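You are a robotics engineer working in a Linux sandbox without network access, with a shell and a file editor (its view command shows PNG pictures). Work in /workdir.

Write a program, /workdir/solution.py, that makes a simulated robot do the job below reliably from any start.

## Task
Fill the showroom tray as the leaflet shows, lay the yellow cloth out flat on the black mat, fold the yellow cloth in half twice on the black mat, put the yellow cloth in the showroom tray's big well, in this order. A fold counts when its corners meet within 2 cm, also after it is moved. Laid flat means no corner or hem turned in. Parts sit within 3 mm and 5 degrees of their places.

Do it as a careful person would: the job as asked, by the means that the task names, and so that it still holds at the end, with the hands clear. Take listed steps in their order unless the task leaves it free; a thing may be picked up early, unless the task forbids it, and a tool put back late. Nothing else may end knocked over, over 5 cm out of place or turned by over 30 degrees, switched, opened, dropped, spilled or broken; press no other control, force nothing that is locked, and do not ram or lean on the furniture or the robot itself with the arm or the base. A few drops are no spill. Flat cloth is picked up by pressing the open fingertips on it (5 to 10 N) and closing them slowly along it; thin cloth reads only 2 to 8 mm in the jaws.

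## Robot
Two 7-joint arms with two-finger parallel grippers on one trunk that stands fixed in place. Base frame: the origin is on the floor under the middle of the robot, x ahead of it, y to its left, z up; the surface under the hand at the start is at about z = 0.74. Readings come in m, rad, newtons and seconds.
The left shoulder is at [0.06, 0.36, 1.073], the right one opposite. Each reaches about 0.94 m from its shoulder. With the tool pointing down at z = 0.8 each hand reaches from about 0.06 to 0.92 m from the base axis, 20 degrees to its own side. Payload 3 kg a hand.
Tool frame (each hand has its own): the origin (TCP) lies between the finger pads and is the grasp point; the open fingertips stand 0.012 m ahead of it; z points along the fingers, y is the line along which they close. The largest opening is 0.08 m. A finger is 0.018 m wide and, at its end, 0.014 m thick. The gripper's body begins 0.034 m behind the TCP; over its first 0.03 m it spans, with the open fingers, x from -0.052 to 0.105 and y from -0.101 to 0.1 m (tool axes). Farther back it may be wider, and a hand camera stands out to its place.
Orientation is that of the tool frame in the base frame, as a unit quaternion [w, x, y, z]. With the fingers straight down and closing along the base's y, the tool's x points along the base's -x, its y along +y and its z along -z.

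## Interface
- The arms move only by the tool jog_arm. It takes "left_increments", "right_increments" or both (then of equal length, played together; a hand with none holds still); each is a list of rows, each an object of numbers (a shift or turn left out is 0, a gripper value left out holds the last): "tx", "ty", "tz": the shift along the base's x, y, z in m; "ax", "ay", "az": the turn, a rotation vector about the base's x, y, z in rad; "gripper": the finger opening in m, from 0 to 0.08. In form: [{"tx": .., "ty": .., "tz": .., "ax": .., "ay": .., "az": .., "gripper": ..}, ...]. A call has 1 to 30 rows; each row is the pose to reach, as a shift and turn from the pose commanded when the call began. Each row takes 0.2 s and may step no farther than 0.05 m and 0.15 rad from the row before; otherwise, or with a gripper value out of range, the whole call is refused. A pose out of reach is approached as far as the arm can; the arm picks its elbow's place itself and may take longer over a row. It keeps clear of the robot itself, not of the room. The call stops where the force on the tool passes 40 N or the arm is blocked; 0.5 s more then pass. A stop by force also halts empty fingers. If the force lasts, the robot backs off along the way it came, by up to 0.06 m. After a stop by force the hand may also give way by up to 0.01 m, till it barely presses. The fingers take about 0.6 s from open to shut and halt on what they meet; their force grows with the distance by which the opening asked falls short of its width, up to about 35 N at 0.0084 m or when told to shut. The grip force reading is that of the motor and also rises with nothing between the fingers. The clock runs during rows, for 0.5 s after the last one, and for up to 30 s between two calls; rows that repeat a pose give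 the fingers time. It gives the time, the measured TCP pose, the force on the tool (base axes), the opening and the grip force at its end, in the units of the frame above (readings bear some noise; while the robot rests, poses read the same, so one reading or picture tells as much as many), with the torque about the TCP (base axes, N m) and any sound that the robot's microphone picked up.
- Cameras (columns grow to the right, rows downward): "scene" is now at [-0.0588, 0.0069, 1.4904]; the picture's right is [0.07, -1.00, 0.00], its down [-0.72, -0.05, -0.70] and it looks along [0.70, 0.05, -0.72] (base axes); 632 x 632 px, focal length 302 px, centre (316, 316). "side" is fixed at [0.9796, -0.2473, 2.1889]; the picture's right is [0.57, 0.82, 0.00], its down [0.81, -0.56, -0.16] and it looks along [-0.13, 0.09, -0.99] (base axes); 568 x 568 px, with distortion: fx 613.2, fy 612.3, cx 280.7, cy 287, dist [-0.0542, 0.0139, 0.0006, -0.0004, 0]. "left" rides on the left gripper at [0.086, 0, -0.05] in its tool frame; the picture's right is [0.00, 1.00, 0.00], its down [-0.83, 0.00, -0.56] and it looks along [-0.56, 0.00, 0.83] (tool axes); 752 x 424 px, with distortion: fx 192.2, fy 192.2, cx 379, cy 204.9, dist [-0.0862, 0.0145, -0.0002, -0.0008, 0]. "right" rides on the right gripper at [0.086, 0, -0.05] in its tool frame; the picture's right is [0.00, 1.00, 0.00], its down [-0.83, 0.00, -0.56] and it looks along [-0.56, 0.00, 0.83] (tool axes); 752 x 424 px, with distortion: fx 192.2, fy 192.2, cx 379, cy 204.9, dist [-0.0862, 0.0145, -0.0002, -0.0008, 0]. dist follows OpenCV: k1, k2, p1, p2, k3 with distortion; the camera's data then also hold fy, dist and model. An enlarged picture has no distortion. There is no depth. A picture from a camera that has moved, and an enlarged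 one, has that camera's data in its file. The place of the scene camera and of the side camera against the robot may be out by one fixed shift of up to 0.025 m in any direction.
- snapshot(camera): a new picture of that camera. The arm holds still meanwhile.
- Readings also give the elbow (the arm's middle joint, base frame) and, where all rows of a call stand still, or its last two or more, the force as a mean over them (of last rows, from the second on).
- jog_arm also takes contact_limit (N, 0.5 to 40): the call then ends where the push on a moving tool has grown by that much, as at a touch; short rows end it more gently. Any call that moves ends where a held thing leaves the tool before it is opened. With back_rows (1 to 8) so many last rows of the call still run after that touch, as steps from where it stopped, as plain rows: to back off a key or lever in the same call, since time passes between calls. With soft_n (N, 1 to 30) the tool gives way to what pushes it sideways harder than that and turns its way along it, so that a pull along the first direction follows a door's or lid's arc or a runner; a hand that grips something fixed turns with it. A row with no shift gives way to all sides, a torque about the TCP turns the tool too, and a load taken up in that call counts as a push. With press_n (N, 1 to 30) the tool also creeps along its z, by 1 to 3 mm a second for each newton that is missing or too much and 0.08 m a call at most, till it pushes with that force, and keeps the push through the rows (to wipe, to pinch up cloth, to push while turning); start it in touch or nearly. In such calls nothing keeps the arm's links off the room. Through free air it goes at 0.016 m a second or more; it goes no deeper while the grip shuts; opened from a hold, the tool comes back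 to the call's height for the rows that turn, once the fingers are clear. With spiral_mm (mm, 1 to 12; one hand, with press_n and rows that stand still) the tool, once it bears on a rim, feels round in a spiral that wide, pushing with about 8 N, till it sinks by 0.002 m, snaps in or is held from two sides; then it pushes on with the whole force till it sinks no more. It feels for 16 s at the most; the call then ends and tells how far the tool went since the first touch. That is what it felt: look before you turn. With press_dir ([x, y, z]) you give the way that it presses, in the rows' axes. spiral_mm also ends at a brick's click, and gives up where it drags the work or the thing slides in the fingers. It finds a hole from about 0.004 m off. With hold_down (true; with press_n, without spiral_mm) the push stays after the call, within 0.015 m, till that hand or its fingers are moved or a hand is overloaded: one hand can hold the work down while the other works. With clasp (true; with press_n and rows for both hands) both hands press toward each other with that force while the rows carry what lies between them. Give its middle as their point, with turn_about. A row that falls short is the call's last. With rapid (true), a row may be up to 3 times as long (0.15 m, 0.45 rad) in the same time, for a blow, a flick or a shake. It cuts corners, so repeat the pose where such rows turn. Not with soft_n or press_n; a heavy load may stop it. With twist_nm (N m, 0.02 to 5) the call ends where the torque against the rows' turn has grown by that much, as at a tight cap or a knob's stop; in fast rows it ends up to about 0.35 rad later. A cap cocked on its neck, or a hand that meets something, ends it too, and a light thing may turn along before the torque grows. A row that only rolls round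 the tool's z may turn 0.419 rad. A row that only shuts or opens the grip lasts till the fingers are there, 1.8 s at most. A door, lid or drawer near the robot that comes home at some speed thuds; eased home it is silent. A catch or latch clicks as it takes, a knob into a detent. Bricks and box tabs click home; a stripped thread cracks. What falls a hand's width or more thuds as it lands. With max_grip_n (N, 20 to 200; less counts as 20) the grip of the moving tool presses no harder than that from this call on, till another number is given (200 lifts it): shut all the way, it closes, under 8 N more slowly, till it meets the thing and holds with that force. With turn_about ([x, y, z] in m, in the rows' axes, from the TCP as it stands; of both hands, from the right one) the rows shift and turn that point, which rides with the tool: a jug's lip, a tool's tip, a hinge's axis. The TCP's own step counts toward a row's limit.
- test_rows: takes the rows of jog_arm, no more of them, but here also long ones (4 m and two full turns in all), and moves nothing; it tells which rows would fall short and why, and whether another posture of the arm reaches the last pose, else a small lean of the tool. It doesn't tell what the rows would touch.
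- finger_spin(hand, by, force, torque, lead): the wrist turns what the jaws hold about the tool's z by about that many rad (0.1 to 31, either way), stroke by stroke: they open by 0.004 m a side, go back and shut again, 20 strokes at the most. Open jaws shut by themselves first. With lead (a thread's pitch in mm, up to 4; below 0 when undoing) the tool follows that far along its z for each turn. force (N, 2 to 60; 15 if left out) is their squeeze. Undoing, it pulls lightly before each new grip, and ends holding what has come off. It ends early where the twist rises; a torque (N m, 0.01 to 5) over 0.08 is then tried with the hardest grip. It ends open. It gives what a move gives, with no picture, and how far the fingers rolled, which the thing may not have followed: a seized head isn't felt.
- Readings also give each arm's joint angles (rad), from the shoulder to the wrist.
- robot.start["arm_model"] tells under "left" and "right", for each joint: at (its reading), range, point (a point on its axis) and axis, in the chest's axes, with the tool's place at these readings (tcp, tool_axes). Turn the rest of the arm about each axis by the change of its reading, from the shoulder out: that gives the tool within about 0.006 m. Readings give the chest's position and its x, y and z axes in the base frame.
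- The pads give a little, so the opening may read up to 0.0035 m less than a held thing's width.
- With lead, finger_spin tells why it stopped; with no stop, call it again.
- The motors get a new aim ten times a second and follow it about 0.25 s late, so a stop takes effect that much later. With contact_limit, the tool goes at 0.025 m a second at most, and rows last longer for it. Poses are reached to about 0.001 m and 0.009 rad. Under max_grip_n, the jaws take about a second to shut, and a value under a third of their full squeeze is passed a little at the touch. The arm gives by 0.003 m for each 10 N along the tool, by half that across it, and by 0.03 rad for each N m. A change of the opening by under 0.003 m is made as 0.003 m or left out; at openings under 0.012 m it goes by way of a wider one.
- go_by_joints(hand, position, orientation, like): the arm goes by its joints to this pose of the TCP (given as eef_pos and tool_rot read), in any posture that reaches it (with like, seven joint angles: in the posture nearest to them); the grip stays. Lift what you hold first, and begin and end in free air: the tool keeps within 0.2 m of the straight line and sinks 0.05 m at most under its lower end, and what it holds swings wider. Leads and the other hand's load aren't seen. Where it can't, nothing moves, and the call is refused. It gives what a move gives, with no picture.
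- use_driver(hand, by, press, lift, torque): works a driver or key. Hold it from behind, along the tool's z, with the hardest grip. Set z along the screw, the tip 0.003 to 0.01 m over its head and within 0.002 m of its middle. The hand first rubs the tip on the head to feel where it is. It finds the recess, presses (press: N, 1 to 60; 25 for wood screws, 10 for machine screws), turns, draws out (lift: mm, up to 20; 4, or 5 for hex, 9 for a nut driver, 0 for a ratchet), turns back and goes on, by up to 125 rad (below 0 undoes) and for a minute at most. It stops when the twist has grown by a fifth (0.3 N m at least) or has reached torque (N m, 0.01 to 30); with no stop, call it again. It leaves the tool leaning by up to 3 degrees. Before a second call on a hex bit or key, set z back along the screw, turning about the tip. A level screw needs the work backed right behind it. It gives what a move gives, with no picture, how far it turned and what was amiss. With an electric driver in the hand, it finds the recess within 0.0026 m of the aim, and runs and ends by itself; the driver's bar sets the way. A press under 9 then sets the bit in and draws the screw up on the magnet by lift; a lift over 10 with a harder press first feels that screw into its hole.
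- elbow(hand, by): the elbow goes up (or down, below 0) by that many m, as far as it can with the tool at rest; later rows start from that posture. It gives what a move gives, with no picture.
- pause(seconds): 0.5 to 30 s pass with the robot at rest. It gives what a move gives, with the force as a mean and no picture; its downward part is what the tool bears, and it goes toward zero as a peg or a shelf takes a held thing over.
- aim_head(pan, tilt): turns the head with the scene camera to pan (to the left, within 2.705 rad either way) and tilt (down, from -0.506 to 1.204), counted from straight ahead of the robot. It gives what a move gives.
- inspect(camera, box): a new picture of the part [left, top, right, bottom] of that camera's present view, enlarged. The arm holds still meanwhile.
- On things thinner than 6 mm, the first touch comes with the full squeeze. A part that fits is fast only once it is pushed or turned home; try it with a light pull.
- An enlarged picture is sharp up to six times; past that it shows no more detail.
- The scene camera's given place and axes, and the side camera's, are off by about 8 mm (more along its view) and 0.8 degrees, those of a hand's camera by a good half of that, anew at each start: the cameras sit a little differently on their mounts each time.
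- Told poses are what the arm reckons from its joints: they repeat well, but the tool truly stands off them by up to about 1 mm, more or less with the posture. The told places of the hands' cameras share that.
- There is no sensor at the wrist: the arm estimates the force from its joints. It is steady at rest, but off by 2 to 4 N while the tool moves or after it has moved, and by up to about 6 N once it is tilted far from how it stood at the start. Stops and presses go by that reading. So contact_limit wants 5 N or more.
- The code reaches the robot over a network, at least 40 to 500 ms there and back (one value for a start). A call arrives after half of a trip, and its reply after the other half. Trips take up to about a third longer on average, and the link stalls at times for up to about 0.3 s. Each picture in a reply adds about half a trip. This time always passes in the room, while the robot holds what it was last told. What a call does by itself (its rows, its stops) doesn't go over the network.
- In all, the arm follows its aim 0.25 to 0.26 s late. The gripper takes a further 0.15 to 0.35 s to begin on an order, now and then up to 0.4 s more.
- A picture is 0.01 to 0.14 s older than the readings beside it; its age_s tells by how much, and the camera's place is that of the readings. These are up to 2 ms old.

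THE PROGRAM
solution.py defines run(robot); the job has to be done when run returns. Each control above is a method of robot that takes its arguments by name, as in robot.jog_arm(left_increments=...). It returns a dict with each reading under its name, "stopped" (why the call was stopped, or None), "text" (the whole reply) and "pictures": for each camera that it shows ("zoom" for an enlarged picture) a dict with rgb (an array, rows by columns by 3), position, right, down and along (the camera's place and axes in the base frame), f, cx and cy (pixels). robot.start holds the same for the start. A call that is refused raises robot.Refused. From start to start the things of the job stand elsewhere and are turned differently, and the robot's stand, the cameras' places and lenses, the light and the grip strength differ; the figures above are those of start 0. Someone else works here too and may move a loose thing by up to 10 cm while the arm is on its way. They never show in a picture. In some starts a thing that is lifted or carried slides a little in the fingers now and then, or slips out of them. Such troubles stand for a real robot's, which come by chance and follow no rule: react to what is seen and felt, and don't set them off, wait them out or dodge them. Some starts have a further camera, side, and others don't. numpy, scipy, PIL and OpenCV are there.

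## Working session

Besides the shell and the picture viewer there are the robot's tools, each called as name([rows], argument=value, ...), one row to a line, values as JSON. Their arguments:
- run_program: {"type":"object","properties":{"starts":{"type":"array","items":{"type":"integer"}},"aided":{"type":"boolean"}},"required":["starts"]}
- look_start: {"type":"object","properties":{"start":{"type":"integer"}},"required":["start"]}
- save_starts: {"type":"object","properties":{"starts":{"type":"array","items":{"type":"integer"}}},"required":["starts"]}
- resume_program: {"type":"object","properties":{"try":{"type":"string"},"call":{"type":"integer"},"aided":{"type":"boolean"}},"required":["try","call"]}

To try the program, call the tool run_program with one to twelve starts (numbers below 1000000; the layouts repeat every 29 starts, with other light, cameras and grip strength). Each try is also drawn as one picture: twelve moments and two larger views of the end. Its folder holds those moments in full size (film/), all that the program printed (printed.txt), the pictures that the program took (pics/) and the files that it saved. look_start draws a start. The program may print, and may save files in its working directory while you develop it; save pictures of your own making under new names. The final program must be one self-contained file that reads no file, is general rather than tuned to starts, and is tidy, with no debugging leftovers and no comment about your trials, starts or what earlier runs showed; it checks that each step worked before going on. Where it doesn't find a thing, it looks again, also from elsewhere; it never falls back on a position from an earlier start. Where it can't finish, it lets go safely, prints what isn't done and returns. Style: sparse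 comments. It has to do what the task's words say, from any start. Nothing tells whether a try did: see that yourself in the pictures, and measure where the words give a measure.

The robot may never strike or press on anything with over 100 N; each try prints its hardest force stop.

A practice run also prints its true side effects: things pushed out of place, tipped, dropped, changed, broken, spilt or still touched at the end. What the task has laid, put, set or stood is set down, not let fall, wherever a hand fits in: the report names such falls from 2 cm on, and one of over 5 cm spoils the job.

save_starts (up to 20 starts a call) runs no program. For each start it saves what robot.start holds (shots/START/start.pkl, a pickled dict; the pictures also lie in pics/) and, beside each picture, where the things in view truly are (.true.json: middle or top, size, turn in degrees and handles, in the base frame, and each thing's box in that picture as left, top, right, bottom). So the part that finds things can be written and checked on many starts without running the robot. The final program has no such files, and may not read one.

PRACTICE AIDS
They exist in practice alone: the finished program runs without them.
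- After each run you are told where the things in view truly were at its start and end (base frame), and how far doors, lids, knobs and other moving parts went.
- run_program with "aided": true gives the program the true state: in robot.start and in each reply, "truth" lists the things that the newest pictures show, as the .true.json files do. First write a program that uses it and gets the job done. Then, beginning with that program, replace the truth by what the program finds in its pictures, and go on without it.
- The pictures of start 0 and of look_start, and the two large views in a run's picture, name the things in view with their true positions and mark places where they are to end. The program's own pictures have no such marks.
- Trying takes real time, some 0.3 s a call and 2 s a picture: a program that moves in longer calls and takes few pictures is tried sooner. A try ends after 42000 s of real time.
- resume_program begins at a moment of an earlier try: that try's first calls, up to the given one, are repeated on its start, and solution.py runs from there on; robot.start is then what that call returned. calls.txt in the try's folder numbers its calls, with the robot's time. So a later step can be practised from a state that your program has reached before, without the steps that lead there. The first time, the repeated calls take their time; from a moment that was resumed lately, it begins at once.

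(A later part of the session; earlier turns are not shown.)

View /workdir/tmp/m1.png

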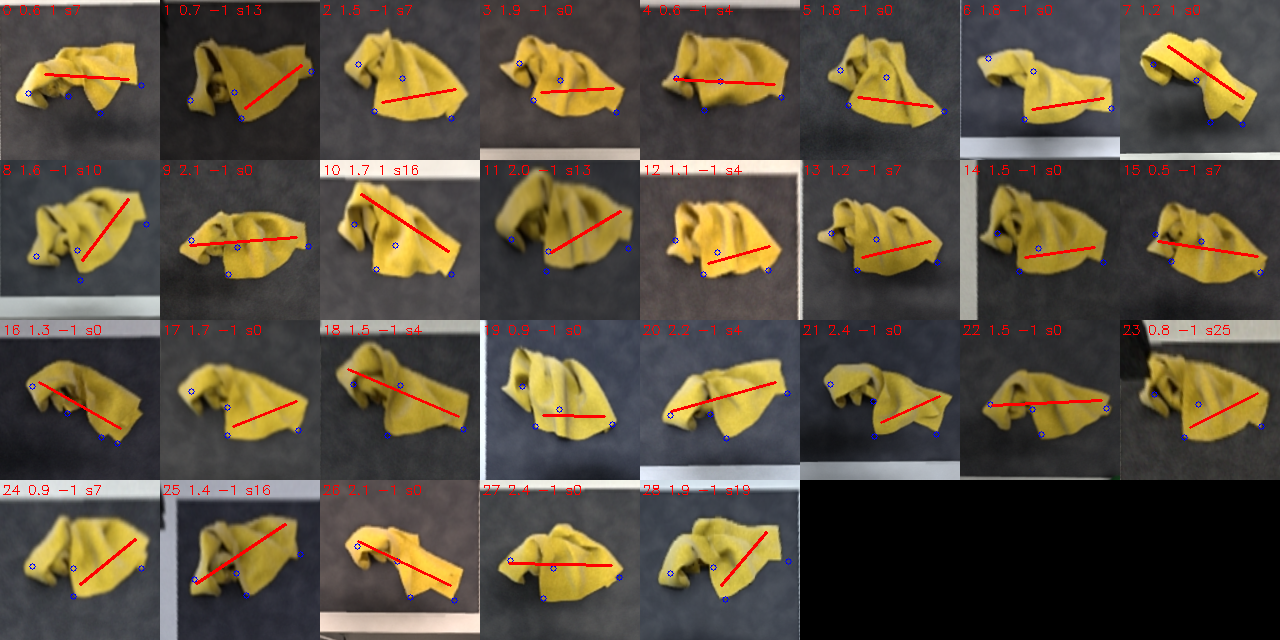

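```bash
cd /workdir && wc -l src/*.py && cat src/e_cloth.py
```

```text
   323 src/a_core.py
   442 src/b_see.py
   306 src/c_room.py
   444 src/d_tray.py
   551 src/e_cloth.py
    41 src/f_main.py
  2107 total


# ---------------------------------------------------------------- seeing the cloth

SIDE, CELL, FRINGE = 0.27, 0.001, 0.002
AHEAD, LEFT = np.eye(2)
Tip = collections.namedtuple('Tip', 'pos inward merit index')


class Outline:
    """The rim of the yellow area that a view shows at this height, anticlockwise in steps of a millimetre.

    Its corners are the outermost points near right, far right, far left and near left.
    """

    def __init__(self, view, z, middle):
        grid = mesh(middle - 0.33, middle + 0.33, CELL)
        pixels = view.project(np.dstack([grid, np.full(grid.shape[:2], z)]))
        shown = view.sees(pixels, 1) & (sample(hand_mask(view), pixels) == 0)
        mask = ((sample(tint(view, 'yellow'), pixels) > 0.5) & shown).astype(np.uint8)
        mask = cv2.morphologyEx(mask, cv2.MORPH_CLOSE, np.ones((3, 3), np.uint8))
        rims = cv2.findContours(mask, cv2.RETR_EXTERNAL, cv2.CHAIN_APPROX_NONE)[0]
        rim = max(rims, key=cv2.contourArea, default=np.zeros((1, 1, 2), np.int32))
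        self.z, self.area = z, cv2.contourArea(rim) * CELL ** 2
        self.found = self.area > 0.004
        if not self.found:
            return
        self.middle = grid[cv2.drawContours(0 * mask, [rim], 0, 1, cv2.FILLED) > 0].mean(0)
        self.whole = ndimage.binary_erosion(shown, iterations=3)[rim[:, 0, 1], rim[:, 0, 0]].mean() > 0.98
        loop = grid[rim[:, 0, 1], rim[:, 0, 0]][np.arange(-1, len(rim))]
        run = np.r_[0, np.cumsum(np.linalg.norm(np.diff(ndimage.gaussian_filter1d(loop, 1, axis=0), axis=0), axis=1))]
        self.points = np.stack([np.interp(np.arange(0, run[-1], CELL), run, loop[:, k]) for k in range(2)], -1)
        self.tips = [self.tip(view, k) for k in self.bends()]
        axis = along(wrap(math.radians(cv2.minAreaRect((self.points / CELL).astype(np.float32))[2]), QUARTER))
        self.corners = np.array([self.points[np.argmax(self.points @ (ahead * axis + left * perp(axis)))]
                                 for ahead, left in ((-1, -1), (1, -1), (1, 1), (-1, 1))])
        hems = np.roll(self.corners, -1, axis=0) - self.corners
        depth = np.min([(self.points - a) @ perp(unit(hem)) for a, hem in zip(self.corners, hems)], axis=0)
        self.sides, self.dent, self.bulge = np.linalg.norm(hems, axis=1), depth.max(), -depth.min()

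    def stretch(self, first, last):
        return self.points[np.arange(first, last + 1) % len(self.points)]

    def bends(self):
        back, ahead = (np.roll(self.points, n, axis=0) - self.points for n in (14, -14))
        turn = np.arctan2(ahead[:, 0] * back[:, 1] - ahead[:, 1] * back[:, 0], -(ahead * back).sum(1))
        return np.flatnonzero((turn > 0.5) & (turn == ndimage.maximum_filter1d(turn, 25, mode='wrap')))

    def tip(self, view, k):
        """A bend of the rim, with a merit that tells how much it looks like one of the cloth's own corners."""
        sides, rough = [], 0.0
        for points in (self.stretch(k + 3, k + 28), self.stretch(k - 28, k - 3)):
            _, spread, axes = np.linalg.svd(points - points.mean(0))
            sides.append(axes[0] * np.sign(axes[0] @ (points.mean(0) - self.points[k])))
            rough += spread[1] / 5
        blunt = math.acos(np.clip(sides[0] @ sides[1], -1, 1)) - QUARTER
        patch = self.points[k] + lattice(*[np.linspace(0.006, 0.036, 11)] * 2) @ np.array(sides)
        light = sample(cv2.blur(view.rgb[..., 0], (3, 3)), view.project(np.c_[patch, np.full(len(patch), self.z)]))
        shade = light.std() / max(light.mean(), 1)
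        merit = math.exp(-(blunt / (0.5 if blunt > 0 else 1.0)) ** 2 - (rough / 0.004) ** 2 - (shade / 0.12) ** 2)
        return Tip(self.points[k], unit(sides[0] + sides[1]), merit, k)

    def edge_point(self, direction, start=None):
        """Where a line from the middle leaves the cloth in this direction."""
        offsets = self.points - (self.middle if start is None else start)
        return self.points[np.argmax(offsets @ direction - 30 * np.abs(offsets @ perp(direction)))] - FRINGE * direction

    def still_in(self, view, spot):
        """Whether this newer view shows the rim near that spot in the same place."""
        chords = np.roll(self.points, -15, axis=0) - np.roll(self.points, 15, axis=0)
        inward = perp(chords.T).T / np.linalg.norm(chords, axis=1, keepdims=True)
        probes = self.points + 0.012 * np.array([inward, -inward])
        pixels = view.project(np.dstack([probes, np.full(probes.shape[:2], self.z)]))
        shown = (view.sees(pixels, 2) & (sample(hand_mask(view), pixels) == 0)).all(0)
        shown &= np.linalg.norm(self.points - spot, axis=1) < 0.17
        inside, outside = sample(tint(view, 'yellow'), pixels)[:, shown] > 0.5
        return np.sum(~inside | outside) <= 0.2 * shown.sum()


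def front_edge(view, mat, table):
    """How far ahead the table begins: at the first big change of colour on this side of the mat."""
    grid = mesh(mat.pos[:2] - [MAT.half[0] + 0.15, 0.15], mat.pos[:2] + [-MAT.half[0] - 0.012, 0.15], 0.002)[::-1]
    pixels = view.project(np.dstack([grid, np.full(grid.shape[:2], table)]))
    colours = sample(view.rgb, pixels).astype(float)
    clear = view.sees(pixels, 1) & (sample(hand_mask(view), pixels) == 0) & (sample(tint(view, 'yellow'), pixels) < 0.1)
    clear &= clear[:5].all(0)
    change = np.linalg.norm(colours - np.median(colours[:5], axis=0), axis=-1)
    steps = np.flatnonzero((((change > 35) & clear).sum(1) > 0.6 * clear.sum(1)) & (clear.sum(1) > 15))
    return [grid[step, 0, 0] for step in steps[:1]]


# ---------------------------------------------------------------- handling the cloth

class Hands:
    """Moves with cloth in the fingers. A grip is the fingertips' offset from the held middle, and the hand's angles."""

    def __init__(self, room):
        self.room, self.rig = room, room.rig
        self.surface, self.push = room.mat.pos[2], 0
        self.bench = np.array([room.mat.pos[0] - 0.05, max(0.03, room.tray.pos[1] + 0.27)])

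    def toe(self, arm, spot, yaw, pitches):
        """The pose with the fingertips' lowest edge on this spot, at the first of these pitches in reach."""
        for pitch in pitches:
            toe = tool_rot([yaw, pitch, 0]) @ [-0.009 * np.sign(pitch), 0, TIP]
            pose = arm.unwrap(np.r_[at(spot, self.surface + 0.001) - toe, yaw, pitch, 0])
            if min(arm.slack([pose, raised(pose, 0.05)])) > 0.008:
                return pose
        return None

    def held(self, grips, middle, rise, tilt=0 * UP):
        """Poses for these grips; a hand leans toward its shoulder as far as it must to get there."""
        poses = {}
        for arm, (offset, angles) in grips.items():
            point, axis = at(middle + offset, self.surface + rise), at(perp(along(arm.azimuth(middle + offset))), 0)
            for lean in np.arange(0, 0.31 + min(3 * rise, 0.4), 0.05):
                rot = rot_vec(-lean * axis) @ rot_vec(tilt) @ tool_rot(angles)
                poses[arm] = np.r_[point - TIP * rot[:, 2], tool_angles(rot, angles[0])]
                if arm.slack(poses[arm]) > 0.015:
                    break
        return poses

    def fits(self, poses):
        return all(pose is not None and arm.slack(pose) > 0.005 and
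                   min(self.room.gaps(arm, raised(pose, 0.004), 0.04, self.room.parts).values()) > 0
                   for arm, pose in poses.items())

    def grips(self, arms):
        """The held middle and the grips, as the hands stand."""
        tips = {arm: (arm.pos + TIP * arm.rot[:, 2])[:2] for arm in arms}
        middle = np.mean(list(tips.values()), axis=0)
        return middle, {arm: (tips[arm] - middle, arm.angles.copy()) for arm in arms}

    def rise(self, arms, by=0.1):
        return self.rig.go({arm: [raised(arm.pose, min(by, 0.02)), raised(arm.pose, by)] for arm in arms}, speed=0.1)

    def withdraw(self):
        """Bring both hands up and well apart."""
        rig = self.rig
        low = [arm for arm in rig.arms if arm.pos[2] < self.surface + 0.1]
        if low:
            self.rise(low)
        if rig.left.pos[1] - rig.right.pos[1] < 0.3:
            rig.go({arm: [arm.pose + [0, arm.side * 0.14, 0.03, 0, 0, 0]] for arm in rig.arms})

    def approach(self, cloth, poses, opening):
        """Bring the open hands over these poses; tell whether they got there and the cloth is still as it was."""
        room, rig = self.room, self.rig
        self.withdraw()
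        for arm in rig.arms:
            if arm not in poses:
                room.park(arm)
        for arm, pose in poses.items():
            apart = at(arm.side * 0.12 * LEFT * (len(poses) - 1), 0.13)
            if not room.travel(arm, pose + np.r_[apart, 0, 0, 0], opening):
                return False
        arm = next(iter(poses))
        return rig.go({arm: [raised(pose, 0.06)] for arm, pose in poses.items()}, opening=opening) and \
            (cloth is None or cloth.still_in(arm.camera.snap(), poses[arm][:2]))

    def land(self, poses, force):
        """Press the fingertips down with this force, over and above what the arms read in free air."""
        if not self.rig.go({arm: [raised(pose, 0.006)] for arm, pose in poses.items()}, speed=0.07):
            return False
        self.push = force + float(np.clip(max(arm.read('ft_force')[2] for arm in poses), 0, 5))
        for _ in range(3):
            self.press(poses, [next(iter(poses)).opening] * 5)
            note('landed', self.push, poses)
            if min(arm.read('ft_force')[2] for arm in poses) > self.push - 2.5:
                break
        return not self.rig.last['stopped']

    def press(self, arms, openings, drift=0 * AHEAD):
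        """Take the pressing fingers through these openings; the hand drifts in step with them."""
        rows = {}
        for arm in arms:
            rows[arm] = [dict(zip(('gripper', 'tx', 'ty'), map(float, np.r_[w, drift * (w - arm.opening)])))
                         for w in openings]
            arm.opening = float(openings[-1])
        return self.rig.jog(rows, press_n=self.push, press_dir=[0, 0, -1], max_grip_n=200)

    def pinch(self, cloth, poses, opening=0.04, toward=None):
        """Gather the top layer between the fingertips; a hand that misses tries again, a little toward that point."""
        if not self.approach(cloth, poses, opening):
            return False
        empty = poses
        for force in (5.5, 7.5, 9):
            if not self.land(empty, force):
                break
            if self.press(empty, np.r_[np.arange(opening, 0, -0.005)[1:], 0, 0, 0])['stopped']:
                self.press(empty, [0] * 4)
            self.rise(empty, 0.012)
            note('pinched', *[arm.width for arm in poses])
            empty = {arm: pose if toward is None else pose + np.r_[0.008 * unit(toward - pose[:2]), 0, 0, 0, 0]
                     for arm, pose in empty.items() if not self.holds(arm)}
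            if not empty:
                return True
            for arm in empty:
                arm.grip(opening)
        self.let_go(poses)
        return False

    @staticmethod
    def holds(arm):
        return 0.0008 < arm.width < 0.02

    def let_go(self, arms):
        openings = {arm: np.maximum((0.012, 0.02, 0.025, 0.025, 0.025), arm.opening) for arm in arms}
        self.rig.jog({arm: [{'gripper': float(w)} for w in openings[arm]] for arm in arms})
        for arm in arms:
            arm.opening = float(openings[arm][-1])
        self.rise(arms)

    def carry(self, grips, *place, **options):
        """Take the held cloth to this middle, rise and tilt; if that fails, put it down."""
        poses = self.held(grips, *place)
        for _ in range(3):
            self.rig.go({arm: [pose] for arm, pose in poses.items()}, **options)
            if not all(map(self.holds, grips)):
                break
            if 'contact_limit' in options or all(norm(arm.pos - pose[:3]) < 0.01 for arm, pose in poses.items()):
                return True
            if not any(arm.lost for arm in grips):
                break
        note('carry failed', self.rig.last['stopped'], *[arm.width for arm in grips])
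        self.put_down(list(grips))
        return False

    def put_down(self, arms):
        """Feel the way down to the free part of the table with whatever is still held, and let go."""
        if any(map(self.holds, arms)):
            middle = self.grips(arms)[0]
            shift, drop = self.bench - middle, self.surface + 0.05 - min(arm.pos[2] for arm in arms)
            lift = (0.25 + drop) * (self.room.off_tray(middle) < 0.05)
            for step in (at(0 * shift, lift), at(shift + 0.04 * AHEAD, 0), at(-0.12 * AHEAD, drop - lift)):
                self.rig.go({arm: [arm.pose + np.r_[step, 0, 0, 0]] for arm in arms}, speed=0.05, contact_limit=12)
        self.let_go(arms)

    def lay(self, grips, end, way, length, tilt):
        """Lay the hanging cloth out behind the hands, which go that way to the end."""
        tilt = tilt * at(perp(way), 0)
        return self.carry(grips, end - (length + 0.04) * way, length + 0.01, tilt, speed=0.15) and \
            self.carry(grips, end - 0.04 * way, 0.022, tilt / (1 + (length > 0.2)), speed=0.11) and \
            self.carry(grips, end, 0.009, tilt * (length < 0.2), speed=0.06)

    def slide(self, spot, shift):
        """Draw the cloth along under the open fingertips."""
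        for pitch, arm, turn in itertools.product((0, 0.15, 0.3, 0.45, 0.6), self.rig.arms, (0, math.pi)):
            start, end = (self.toe(arm, p, heading(shift) + turn, [pitch]) for p in (spot, spot + shift + 0.008 * unit(shift)))
            if self.fits({arm: start}) and self.fits({arm: end}) and abs(start[3] - end[3]) < 1:
                if not (self.approach(None, {arm: start}, 0.07) and self.land({arm: start}, 4.5)):
                    return False
                ends = [arm.pose + np.r_[shift + extra * unit(shift), 0, 0, 0, 0] for extra in (0.008, 0)]
                arm.go(*ends, speed=0.05, press_n=self.push, press_dir=[0, 0, -1])
                return self.rise([arm], 0.06)
        return False


class Folder(Hands):
    def __init__(self, room):
        super().__init__(room)
        self.where, self.home = room.mat.pos[:2], room.mat.pos[:2] - 0.03
        self.fronts, self.rucks, self.missed, self.areas = [], [], [], []
        self.folds = self.moves = 0
        self.over_edge = False
        self.chance = np.random.default_rng(0)

    @property
    def front(self):
        return float(np.median(self.fronts or [self.room.mat.pos[0] - MAT.half[0] - 0.03]))

    # -- looking

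    def view_of(self, spot):
        """A picture from straight above, clear of the fingers."""
        room, rig = self.room, self.rig
        arm = rig.left if spot[1] > room.tray.pos[1] + 0.2 else rig.right
        self.withdraw()
        room.park(rig.other(arm))
< truncated lines 288-289 >
...ye = at(spot - 0.1 * along(yaw), self.surface + 0.35)
        room.travel(arm, np.r_[eye - tool_rot([yaw, 0.6, 0]) @ LENS_PLACE, yaw, 0.6, 0], 0.08)
        return arm.camera.zoom(cube(at(spot, self.surface), [0.24, 0.24, 0]))

    def look(self):
        room = self.room
        for self.where in (self.where, room.mat.pos[:2], self.bench, room.tray.pos[:2]):
            for _ in range(3):
                view = self.view_of(self.where)
                cloth = Outline(view, room.floor(self.where) + 0.004, self.where)
                self.fronts += front_edge(view, room.mat, room.table)
                if not cloth.found:
                    break
                off, self.where = norm(cloth.middle - self.where), cloth.middle
                if cloth.whole and off < 0.1:
                    break
            if cloth.found:
                note('look', cloth, self)
                return cloth
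        raise Trouble('the cloth was not found')

    def hanging(self, middle, rise):
        """The length and the area of the cloth as it hangs from the hands, seen from the head."""
        points = lattice([middle[0]], middle[1] + np.arange(-0.2, 0.2, 0.004), self.surface + np.arange(rise, 0, -0.004))
        view = self.rig.head.zoom(points)
        mask = sample(tint(view, 'yellow'), view.project(points)).reshape(100, -1) > 0.5
        note('hanging', view)
        return 0.004 * np.sum(mask.sum(0) > 10), 0.004 ** 2 * mask.sum()

    # -- laying it flat

    def pairs(self, cloth):
        """Ways to take two tips of the cloth: (merit, spots for the left and the right hand, side that they lie on)."""
        for a, b in itertools.permutations(cloth.tips, 2):
            line, span = unit(a.pos - b.pos), norm(a.pos - b.pos)
            way = np.sign((cloth.middle - a.pos) @ perp(line))
            spots = np.array([tip.pos + 0.024 * tip.inward + 0.008 * way * perp(line) for tip in (a, b)])
            if norm(spots[0] - spots[1]) < 0.095 or abs(wrap(heading(spots[0] - spots[1]) - 1.75)) > 1.15:
                continue
            first, last = (a.index, b.index)[::-int(way)]
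            between = cloth.stretch(first, last + len(cloth.points) * (last < first))
            notch = np.max((between - a.pos) @ perp(line) * way)
            spoilt = sum(norm(spot - other) < 0.035 for spot in spots for other in self.rucks + self.missed)
            hem = math.exp(-((len(between) * CELL - SIDE) / 0.035) ** 2) * (cloth.area > 0.4 * SIDE ** 2)
            merit = a.merit + b.merit + (1 + hem) * math.sqrt(a.merit * b.merit) + min(span, SIDE) + 0.5 * hem - \
                25 * notch - 0.5 * (way > 0) - 0.4 * spoilt
            yield merit + self.chance.normal(0, 0.2 * (len(self.areas) > 4)), spots, way

    def stance(self, spots):
        """Poses of both hands on these spots, back to back, if there are any."""
        line = spots[0] - spots[1]
        for skew in (0, -0.25, 0.25, -0.5, 0.5, -0.7):
            yaw, room = heading(line) + skew, norm(line) * math.cos(skew)
            poses = {arm: self.toe(arm, spot, yaw + math.pi * (arm.side < 0), (0, -0.15, -0.3)[2 * (room < 0.19):])
                     for arm, spot in zip(self.rig.arms, spots)}
            if room > 0.094 and abs(wrap(yaw - 1.75)) < 1 and self.fits(poses):
                return poses
        return None

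    def choose(self, cloth):
        """The best pair of tips, with the shift that first brings it within reach."""
        options = []
        for merit, spots, way in sorted(self.pairs(cloth), key=lambda pair: -pair[0])[:8]:
            toward = self.bench - spots.mean(0)
            shifts = [size * unit(toward) for size in np.r_[0, np.arange(0.04, norm(toward) + 0.04, 0.03)]]
            shift = next((shift for shift in shifts if self.stance(spots + 0.7 * shift)), None)
            if shift is not None:
                options.append((merit - 0.5 * (1 + self.moves) ** 2 * shift.any(), spots, way, shift))
        return max(options, key=lambda option: option[0], default=None)

    def spread(self, cloth):
        """Take two tips, pull the cloth taut between them and lay it out."""
        rig, arms, choice = self.rig, self.rig.arms, self.choose(cloth)
        if choice is None or len(self.areas) > 1 and max(self.areas[-2:] + [cloth.area]) < 0.5 * SIDE ** 2:
            return self.fetch(cloth)
        merit, spots, way, shift = choice
        note('pair', round(merit, 2), *spots, way, shift)
        if shift.any():
            return self.move(cloth, shift)
        if not self.pinch(None, self.stance(spots), toward=cloth.middle):
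            return self.missed.extend(spots)
        middle, grips = self.grips(arms)

        def apart(width, spacing):
            return {arm: (arm.side * spacing / 2 * LEFT, np.array([arm.side * QUARTER, -0.3 * (width < 0.19), 0]))
                    for arm in arms}

        width = 2 * norm(grips[rig.left][0]) - 0.003
        self.areas.append(cloth.area)
        self.where, self.rucks, self.missed, self.moves = self.bench, [], [], 0
        if not (self.carry(grips, middle, 0.12, speed=0.15) and self.carry(apart(width, width), self.bench, 0.3) and
                self.carry(apart(width, 0.36), self.bench, 0.3, speed=0.025, contact_limit=5)):
            return None
        width = 2 * norm(self.grips(arms)[1][rig.left][0]) - 0.008
        length, area = self.hanging(self.bench, 0.3)
        note('taut', round(width, 3), round(length, 3), round(area / SIDE ** 2, 2))
        grips = apart(width, width)
        # Held by a whole hem, it is let go over the table's edge, where the pinched rucks fall open.
        self.over_edge = not self.over_edge and way < 0 and 0.2 < width < SIDE and area > 0.68 * SIDE ** 2 and length > 0.19
        if self.over_edge:
            end, way, tilt = np.array([self.front - 0.03, self.home[1]]), -AHEAD, 0.6
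        else:
            ends = [np.array([self.front + ahead, self.bench[1] + max(0, width / 2 - 0.13)]) for ahead in np.arange(0.3, 0.23, -0.01)]
            end, way, tilt = next((end for end in ends if self.fits(self.held(grips, end, 0.009))), ends[-1]), AHEAD, 0
            self.rucks = [end + offset for offset, _ in grips.values()]
        self.where = end - 0.11 * way
        if self.lay(grips, end, way, np.clip(length, 0.21, 0.25), tilt):
            self.let_go(arms)
        return None

    def move(self, cloth, shift):
        """Draw the whole cloth along by its leading side."""
        self.moves += 1
        if self.moves < 6 and self.slide(cloth.edge_point(unit(shift)) - 0.025 * unit(shift), shift):
            self.where, self.rucks = cloth.middle + shift, [ruck + shift for ruck in self.rucks]
        else:
            self.fetch(cloth)

    def fetch(self, cloth):
        """Lift the cloth by one tip, so that its folds fall open, and lay it out where both hands get at it."""
        tips = [(tip.merit, tip.pos + 0.026 * tip.inward) for tip in cloth.tips] + [(0, cloth.middle)]
        tips.sort(key=lambda tip: sum(norm(tip[1] - other) < 0.03 for other in self.missed) - tip[0])
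        for (_, spot), arm, turn in itertools.product(tips, self.rig.arms, (0, 0.8, 1.6, 2.4)):
            square = heading(spot - cloth.middle) + turn
            pose = self.toe(arm, spot, square, (0, 0.3, 0.6))
            if pose is not None:
                pose[2] += self.room.floor(spot) - self.room.table
            if self.fits({arm: pose}):
                break
        else:
            raise Trouble('the cloth is out of reach')
        note('fetch', arm.name, spot)
        if not self.pinch(None, {arm: pose}, toward=cloth.middle):
            return self.missed.append(spot)
        middle, grips = self.grips([arm])
        end = np.array([self.front + 0.13, self.bench[1] + 0.22])
        upright = {arm: (0 * end, arm.angles * [1, 0, 0])}
        upright[arm][1][0] = arm.azimuth(end) + arm.side * np.clip(arm.side * (arm.angles[0] - arm.azimuth(middle)), 1, 4)
        self.where, self.rucks, self.missed, self.areas, self.moves = end - 0.18 * LEFT, [end], [], [], 0
        if self.carry(grips, middle, 0.2, speed=0.12) and self.carry(upright, middle, 0.38, speed=0.15) and \
                self.lay(upright, end, LEFT, 0.33, 0):
            self.let_go([arm])
        return None

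    # -- folding

    def fold_once(self, cloth):
        """Lift the flat cloth by the middles of its side hems, and lay it down doubled."""
        near_right, far_right, far_left, near_left = cloth.corners
        across = unit(far_left + near_left - far_right - near_right)
        middles = (far_left + near_left) / 2, (far_right + near_right) / 2
        poses = {}
        for arm, middle in zip(self.rig.arms, middles):
            spot = cloth.edge_point(arm.side * across, middle) - arm.side * 0.008 * across
            spot += perp(across) * ((middle - spot) @ perp(across))
            poses[arm] = self.toe(arm, spot, heading(arm.side * across), (0, -0.15, -0.3))
        if not self.fits(poses):
            return self.move(cloth, self.home - 0.01 - cloth.middle)
        if not self.pinch(cloth, poses):
            return None
        middle, grips = self.grips(poses)
        end = np.array([self.room.mat.pos[0] - MAT.half[0] + 0.025, self.home[1]])
        square = {arm: (arm.side * norm(offset) * LEFT, np.array([arm.side * QUARTER, angles[1], 0]))
                  for arm, (offset, angles) in grips.items()}
        self.folds, self.moves, self.where = 1, 0, end + 0.07 * AHEAD
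        if self.carry(grips, middle, 0.145, speed=0.12) and self.lay(square, end, -AHEAD, SIDE / 2, 0.3):
            self.let_go(poses)
        return None

    def peel(self, cloth, edge, ahead):
        """Draw the upper hem back with one fingertip while the other holds the cloth down."""
        arm = self.rig.left
        poses = {arm: self.toe(arm, edge - 0.04 * ahead, heading(ahead) + QUARTER, (0,))}
        if not (self.fits(poses) and self.approach(cloth, poses, 0.046) and self.land(poses, 5.5)):
            return False
        self.press(poses, (0.042, 0.038, 0.034, 0.03, 0.03, 0.03), ahead / 2)
        return self.rise(poses)

    def fold_again(self, cloth):
        """Lift the strip by the middles of its fold and of its lower hem, and lay it down doubled."""
        left, right = self.rig.arms
        near_right, far_right, far_left, near_left = cloth.corners
        ahead = -perp(unit(far_left + near_left - far_right - near_right))
        middle, yaw = cloth.corners.mean(0), heading(ahead)
        if not self.peel(cloth, cloth.edge_point(ahead, middle), ahead):
            return
        cloth = self.look()
        hem, fold = cloth.edge_point(ahead, middle), cloth.edge_point(-ahead, middle)
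        poses = {left: self.toe(left, hem - 0.004 * ahead, yaw, (-0.3, -0.15)),
                 right: self.toe(right, fold + 0.004 * ahead, yaw, (0.5, 0.65))}
        if not (self.fits(poses) and self.pinch(cloth, poses)):
            return
        middle, grips = self.grips(poses)
        if not self.carry(grips, middle, 0.035, speed=0.1):
            return
        view, under = left.camera.snap(), hem - lattice(np.linspace(0.008, 0.024, 5), (-0.004, 0, 0.004)) @ [ahead, perp(ahead)]
        lying = sample(tint(view, 'yellow'), view.project(np.c_[under, np.full(len(under), self.surface)])).mean()
        note('under', view, lying)
        if lying > 0.4:
            if self.carry(grips, middle, 0.009, speed=0.05):
                self.let_go(poses)
            return
        end = np.array([middle[0], max(0.1, self.room.mat.pos[1] - MAT.half[1] + 0.02)])
        self.folds, self.where = 2, end + 0.07 * LEFT
        if self.carry(grips, middle, 0.145, speed=0.1) and self.lay(grips, end, -perp(ahead), SIDE / 2, 0.2):
            self.let_go(poses)

    def stow(self, cloth):
        """Lift the packet by its closed corner and lay it along the diagonal of the big well."""
        arm, tray = self.rig.right, self.room.tray
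        inward = unit(cloth.corners[2] - cloth.corners[0])
        pose = self.toe(arm, cloth.edge_point(-inward, cloth.corners[0]) + 0.012 * inward, heading(inward), (0.3, 0.45, 0.6))
        if pose is None:
            return self.move(cloth, 0.03 * unit(arm.shoulder[:2] - cloth.middle))
        if not self.pinch(cloth, {arm: raised(pose, 0.002)}, 0.06, cloth.middle):
            return None
        middle, grips = self.grips([arm])
        way = along(tray.yaw + 1.5 * QUARTER)
        turned = {arm: (0 * way, arm.angles + [wrap(heading(-way) - arm.angles[0]), 0, 0])}
        end, floor = tray.pos[:2] + 0.075 * way, tray.pos[2] - self.surface
        self.where = tray.pos[:2]
        if self.carry(grips, middle, 0.22, speed=0.1) and \
                all(self.carry(turned, end - back * way, floor + rise, speed=speed) for back, rise, speed in
                    ((0.185, 0.213, 0.15), (0.18, 0.178, 0.08), (0.04, 0.028, 0.08), (0, 0.009, 0.08))):
            self.let_go([arm])
        return None

    # -- the whole

    @staticmethod
    def measures(cloth, depth, width, short, long, flaw):
        """Whether the cloth lies as a neat rectangle of this size, square to the robot."""
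        off = cloth.sides - [depth, width, depth, width]
        return -short < off.min() and off.max() < long and cloth.dent < flaw and cloth.bulge < 0.02 and \
            abs(heading(cloth.corners[1] - cloth.corners[0])) < 0.3

    def flat(self, cloth):
        diagonals = np.linalg.norm(cloth.corners[:2] - cloth.corners[2:], axis=1)
        return self.measures(cloth, SIDE, SIDE, 0.012, 0.02, 0.008) and diagonals.min() > 0.372 and cloth.area > SIDE ** 2

    def on_mat(self, cloth):
        return self.room.off_mat(cloth.points).max() < 0

    def in_well(self, cloth):
        tray = self.room.tray
        return rim_distance((cloth.points - tray.pos[:2]) @ tray.rot[:2, :2], (0.087, 0.089), 0).max() < 0.006

    def finish(self):
        for _ in range(50):
            cloth = self.look()
            if self.folds == 2 and self.measures(cloth, SIDE / 2, SIDE / 2, 0.025, 0.025, 0.03):
                if self.in_well(cloth):
                    return
                if self.on_mat(cloth):
                    self.stow(cloth)
                    continue
            if self.folds and self.measures(cloth, SIDE / 2, SIDE, 0.015, 0.015, 0.015) and self.on_mat(cloth):
                self.fold_again(cloth)
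                continue
            self.folds = 0
            if self.room.off_tray(cloth.points).min() < 0:
                self.fetch(cloth)
            elif cloth.points[:, 0].min() < self.front + 0.004:
                self.move(cloth, max(0.06, self.home[0] + SIDE / 2 - cloth.edge_point(AHEAD)[0]) * AHEAD)
            elif not self.flat(cloth):
                self.spread(cloth)
            elif not self.on_mat(cloth):
                self.move(cloth, self.home - cloth.middle)
            else:
                self.fold_once(cloth)
        raise Trouble('the cloth would not come right')
```

```bash
cd /workdir && cat src/a_core.py src/f_main.py
```

```text
"""Fill the showroom tray, lay the cloth flat, fold it twice and put it in the big well."""
import collections
import copy
import itertools
import math

import cv2
import numpy as np
from scipy import ndimage, optimize
from scipy.spatial.transform import Rotation

UP = np.array([0.0, 0.0, 1.0])
TIP = 0.012


class Trouble(Exception):
    """A step failed and could not be made good."""


def norm(v):
    return float(np.linalg.norm(v))


def unit(v):
    return np.asarray(v, float) / max(norm(v), 1e-12)


def wrap(a, period=2 * math.pi):
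    return (a + period / 2) % period - period / 2


def heading(v):
    return math.atan2(v[1], v[0])


def along(a):
    return np.array([math.cos(a), math.sin(a)])


def perp(v):
    return np.array([-v[1], v[0]])


def at(xy, z):
    return np.array([xy[0], xy[1], z], float)


def lattice(*axes):
    return np.array(list(itertools.product(*axes)), float)


def rot_z(a):
    c, s = math.cos(a), math.sin(a)
    return np.array([[c, -s, 0], [s, c, 0], [0, 0, 1.0]])


def rot_vec(v):
    return cv2.Rodrigues(np.asarray(v, float))[0]


def tool_rot(angles):
    """Yaw of the camera side, pitch of the fingers toward that side, roll along the jaws."""
    euler = np.reshape(angles, (-1, 3)) * [1, -1, 1] + [0, 0, math.pi]
    return Rotation.from_euler('ZYX', euler).as_matrix().reshape(*np.shape(angles), 3)


def row_count(change, speed):
    return max(1, math.ceil(max(norm(change[:3]) / (0.2 * speed), np.abs(change[3:]).sum() / 0.135)))


def raised(pose, by):
    return pose + np.array([0, 0, by, 0, 0, 0])


def level(pose, z):
    return raised(pose, z - pose[2])


def tool_angles(rot, near_yaw):
    yaw = math.atan2(rot[1, 0], rot[0, 0])
    return np.array([near_yaw + wrap(yaw - near_yaw), math.asin(np.clip(rot[2, 0], -1, 1)),
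                     math.atan2(-rot[2, 1], -rot[2, 2])])


# ---------------------------------------------------------------- arms

class Arm:
    def __init__(self, rig, name):
        self.rig, self.name = rig, name
        self.side = 1 if name == 'left' else -1
        model = rig.robot.start['arm_model'][name]
        points = np.array(model['point'])
        self.shoulder = points[0] + rig.robot.start['chest position']
        self.stretch = norm(points[3] - points[0]) + norm(points[4] - points[3])
        tool_z = np.array(model['tool_axes'])[:, 2]
        hand = np.array(model['tcp']) - points[5]
        self.hand_length = abs(float(hand @ tool_z))
        self.hand_offset = math.sqrt(hand @ hand - self.hand_length ** 2)
        self.angles = np.array([self.side * math.pi, 0, 0])
        self.opening = 0.08

    def read(self, key):
        return self.rig.last[f'{self.name}_{key}']

    @property
    def pos(self):
        return np.array(self.read('eef_pos'))

    @property
    def rot(self):
        w, x, y, z = self.read('tool_rot')
        return Rotation.from_quat([x, y, z, w]).as_matrix()

    @property
    def width(self):
        return self.read('grip_width')

    @property
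    def pose(self):
        return np.r_[self.pos, self.angles]

    @property
    def lost(self):
        """Whether the last move ended because the held thing left this hand."""
        reason = self.rig.last['stopped'] or ''
        return 'left the tool' in reason and f'{self.name} hand' in reason

    def azimuth(self, p):
        out = np.asarray(p)[..., :2] - self.shoulder[:2]
        return np.arctan2(out[..., 1], out[..., 0])

    def wrist(self, poses):
        axis = tool_rot(poses[..., 3:])[..., 2]
        back = poses[..., :3] - self.hand_length * axis
        out = back - self.shoulder
        out = out - (out * axis).sum(-1, keepdims=True) * axis
        return back - self.hand_offset * out / np.linalg.norm(out, axis=-1, keepdims=True)

    def slack(self, poses):
        """Reach to spare at these poses (position and angles), in m; below 0 also past the wrist's range."""
        poses = np.asarray(poses, float)
        turn = self.side * (poses[..., 3] - self.azimuth(poses))
        spare = self.stretch - np.linalg.norm(self.wrist(poses) - self.shoulder, axis=-1)
        return np.where((turn < -0.35) | (turn > 5.0), -1.0, spare)

    def unwrap(self, poses):
        """The same poses, their yaws turned into the wrist's range."""
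        poses = np.array(poses, float)
        azimuth = self.azimuth(poses)
        poses[..., 3] = azimuth + self.side * ((self.side * (poses[..., 3] - azimuth) + 0.8) % (2 * math.pi) - 0.8)
        return poses

    def settle(self, pose):
        """Go to a pose in free air by the joints, into the plain elbow-up posture."""
        p, angles, azimuth = pose[:3], pose[3:], self.azimuth(pose)
        x, y, z, w = Rotation.from_matrix(tool_rot(angles)).as_quat()
        like = [-self.side * azimuth, 0.6, 0, 1.6, 0, 1.0, self.side * (angles[0] - azimuth) - math.pi]
        reply = self.rig.robot.go_by_joints(hand=self.name, position=[float(v) for v in p],
                                            orientation=[w, x, y, z], like=[float(v) for v in like])
        self.angles = np.array(angles, float)
        self.rig.note(reply)

    def go(self, *stops, **options):
        return self.rig.go({self: stops}, **options)

    def grip(self, opening, rows=3, **options):
        self.opening = opening
        return self.rig.jog({self: [{'gripper': opening}] * rows}, **options)


class Rig:
    def __init__(self, robot):
        self.robot = robot
        self.last = robot.start
        self.left, self.right = Arm(self, 'left'), Arm(self, 'right')
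        self.arms = (self.left, self.right)
        self.note(robot.start)
        self.head = Camera(self, 'scene')
        for arm in self.arms:
            arm.camera = Camera(self, arm.name, arm)

    def note(self, reply):
        self.last = reply
        for arm in self.arms:
            arm.angles = tool_angles(arm.rot, arm.angles[0])
        return reply

    def other(self, arm):
        return self.left if arm is self.right else self.right

    def jog(self, rows, **options):
        return self.note(self.robot.jog_arm(**{f'{a.name}_increments': r for a, r in rows.items()}, **options))

    def pause(self, seconds):
        self.note(self.robot.pause(seconds=seconds))

    def go(self, stops, speed=0.22, opening=None, **options):
        """Move each arm through its poses, in step with the other; tell whether they got there."""
        path = {arm: [arm.pose] for arm in stops}
        for ends in zip(*stops.values()):
            count = max(row_count(end - path[arm][-1], speed) for arm, end in zip(stops, ends))
            for arm, end in zip(stops, ends):
                path[arm] += list(np.linspace(path[arm][-1], end, count + 1)[1:])
        total = len(next(iter(path.values()))) - 1
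        done = 0
        while done < total:
            count = min(30, total - done)
            while any(abs(path[a][done + k][3] - path[a][done][3]) > 2.6 for a in path for k in range(count + 1)):
                count -= 1
            rows = {arm: self.rows(arm, path[arm][done:done + count + 1], opening) for arm in path}
            reply = self.jog(rows, **options)
            if reply['stopped'] or 'out of reach' in reply['text']:
                return False
            done += count
        return True

    @staticmethod
    def rows(arm, poses, opening):
        p0, r0 = arm.pos, arm.rot
        shift_lag = poses[0][:3] - p0
        turn_lag = Rotation.from_matrix(tool_rot(poses[0][3:]) @ r0.T).as_rotvec()
        if opening is not None:
            arm.opening = opening
        rows = []
        for k, pose in enumerate(poses[1:], 1):
            caught = min(1.0, k * 0.004 / max(norm(shift_lag), 1e-9), k * 0.01 / max(norm(turn_lag), 1e-9))
            shift = pose[:3] - p0 - (1 - caught) * shift_lag
            turn = Rotation.from_matrix(tool_rot(pose[3:]) @ r0.T @ rot_vec((caught - 1) * turn_lag)).as_rotvec()
            row = dict(zip(('tx', 'ty', 'tz', 'ax', 'ay', 'az'), map(float, np.r_[shift, turn])))
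            if opening is not None:
                row['gripper'] = float(opening)
            rows.append(row)
        return rows


# ---------------------------------------------------------------- cameras

class View:
    """One picture; its camera's told place is corrected by that camera's mount error."""

    def __init__(self, data, camera):
        self.rgb, self.camera = data['rgb'], camera
        self.told_pos = np.array(data['position'], float)
        u, _, vt = np.linalg.svd(np.array([data['right'], data['down'], data['along']], float).T)
        self.told_rot = u @ vt
        self.focal = np.array([data['f'], data.get('fy', data['f'])])
        self.centre = np.array([data['cx'], data['cy']]) - 0.5
        self.dist = np.array(data['dist'], float) if 'dist' in data else None
        self.size = np.array(self.rgb.shape[1::-1])
        self.hands = {arm.name: (arm.pos, arm.rot, arm.width) for arm in camera.rig.arms}
        self.tints = {}

    def pose(self):
        mount = self.camera.mount
        return self.told_pos + self.told_rot @ mount[:3], self.told_rot @ rot_vec(mount[3:])

    @property
    def eye(self):
        return self.pose()[0]

    def project(self, points):
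        pos, rot = self.pose()
        q = (np.asarray(points, float) - pos) @ rot
        xy = q[..., :2] / np.maximum(q[..., 2:], 1e-3)
        if self.dist is not None:
            k1, k2, p1, p2, k3 = self.dist
            x, y = xy[..., 0], xy[..., 1]
            r2 = x * x + y * y
            k = 1 + r2 * (k1 + r2 * (k2 + r2 * k3))
            xy = np.stack([x * k + 2 * p1 * x * y + p2 * (r2 + 2 * x * x),
                           y * k + p1 * (r2 + 2 * y * y) + 2 * p2 * x * y], -1)
        return xy * self.focal + self.centre

    def rays(self, pixels):
        pixels = np.asarray(pixels, float)
        xy = ((pixels - self.centre) / self.focal).reshape(-1, 1, 2)
        if self.dist is not None:
            xy = cv2.undistortPointsIter(xy, np.eye(3), self.dist, None, None,
                                         (cv2.TERM_CRITERIA_COUNT, 30, 0))
        return (np.c_[xy.reshape(-1, 2), np.ones(len(xy))] @ self.pose()[1].T).reshape(*pixels.shape[:-1], 3)

    def on_plane(self, pixels, z):
        pos, rays = self.eye, self.rays(pixels)
        return pos + rays * (z - pos[2]) / rays[..., 2:]

    def sees(self, pixels, margin=0):
        return np.all((pixels >= margin) & (pixels <= self.size - 1 - margin), -1)


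class Camera:
    def __init__(self, rig, name, arm=None):
        self.rig, self.name, self.arm = rig, name, arm
        self.mount = np.zeros(6)
        self.gain = np.ones(3)
        pictures = rig.robot.start['pictures']
        self.whole = View(pictures[name], self) if name in pictures else None

    def snap(self):
        self.whole = View(self.rig.robot.snapshot(camera=self.name)['pictures'][self.name], self)
        return self.whole

    def expected(self):
        """The last whole view, moved to where the camera is now."""
        view = copy.copy(self.whole or self.snap())
        if self.arm:
            pos, rot, _ = view.hands[self.name]
            turn = self.arm.rot @ rot.T
            view.told_pos, view.told_rot = self.arm.pos + turn @ (view.told_pos - pos), turn @ view.told_rot
        return view

    def zoom(self, points):
        """An enlarged picture that holds these points."""
        view = self.expected()
        pixels = np.clip(view.project(np.reshape(points, (-1, 3))), 0, view.size)
        half = np.maximum(np.ptp(pixels, axis=0) / 2, view.size / 14)
        middle = np.clip((pixels.max(0) + pixels.min(0)) / 2, view.size / 14, view.size * 13 / 14)
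        box = np.r_[np.maximum(middle - half, 0), np.minimum(middle + half, view.size)]
        reply = self.rig.robot.inspect(camera=self.name, box=[int(v) for v in box])
        return View(reply['pictures']['zoom'], self)


def cube(centre, half):
    return np.asarray(centre) + np.array(list(itertools.product((-1, 1), repeat=3))) * half


# ---------------------------------------------------------------- the job

def fill_tray(room):
    room.find_tray()
    room.find_leaflet()
    missing = room.survey(STOCK)
    if missing:
        raise Trouble('not all parts were found')
    room.calibrate()
    room.find_mat()
    Filler(room).fill()


def fold_cloth(room):
    Folder(room).finish()


def clear_hands(room):
    """Set down whatever is still held, and take both hands up and away."""
    for arm in room.rig.arms:
        if arm.opening == 0:
            arm.go(level(arm.pose, room.table + TIP), speed=0.025, contact_limit=7)
            arm.grip(min(arm.width + 0.012, 0.08))
        if arm.pos[2] < room.table + 0.15:
            arm.go(level(arm.pose, room.table + 0.16), speed=0.1)
    for arm in room.rig.arms * bool(room.tray):
        room.park(arm)


def run(robot):
    room = Room(Rig(robot))
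    left = ['fill the showroom tray', 'lay the cloth flat, fold it twice and put it in the big well']
    try:
        for step in (fill_tray, fold_cloth):
            step(room)
            left.pop(0)
    except (Trouble, robot.Refused) as trouble:
        print(f"Not done: {'; '.join(left)} ({trouble})")
    clear_hands(room)
```

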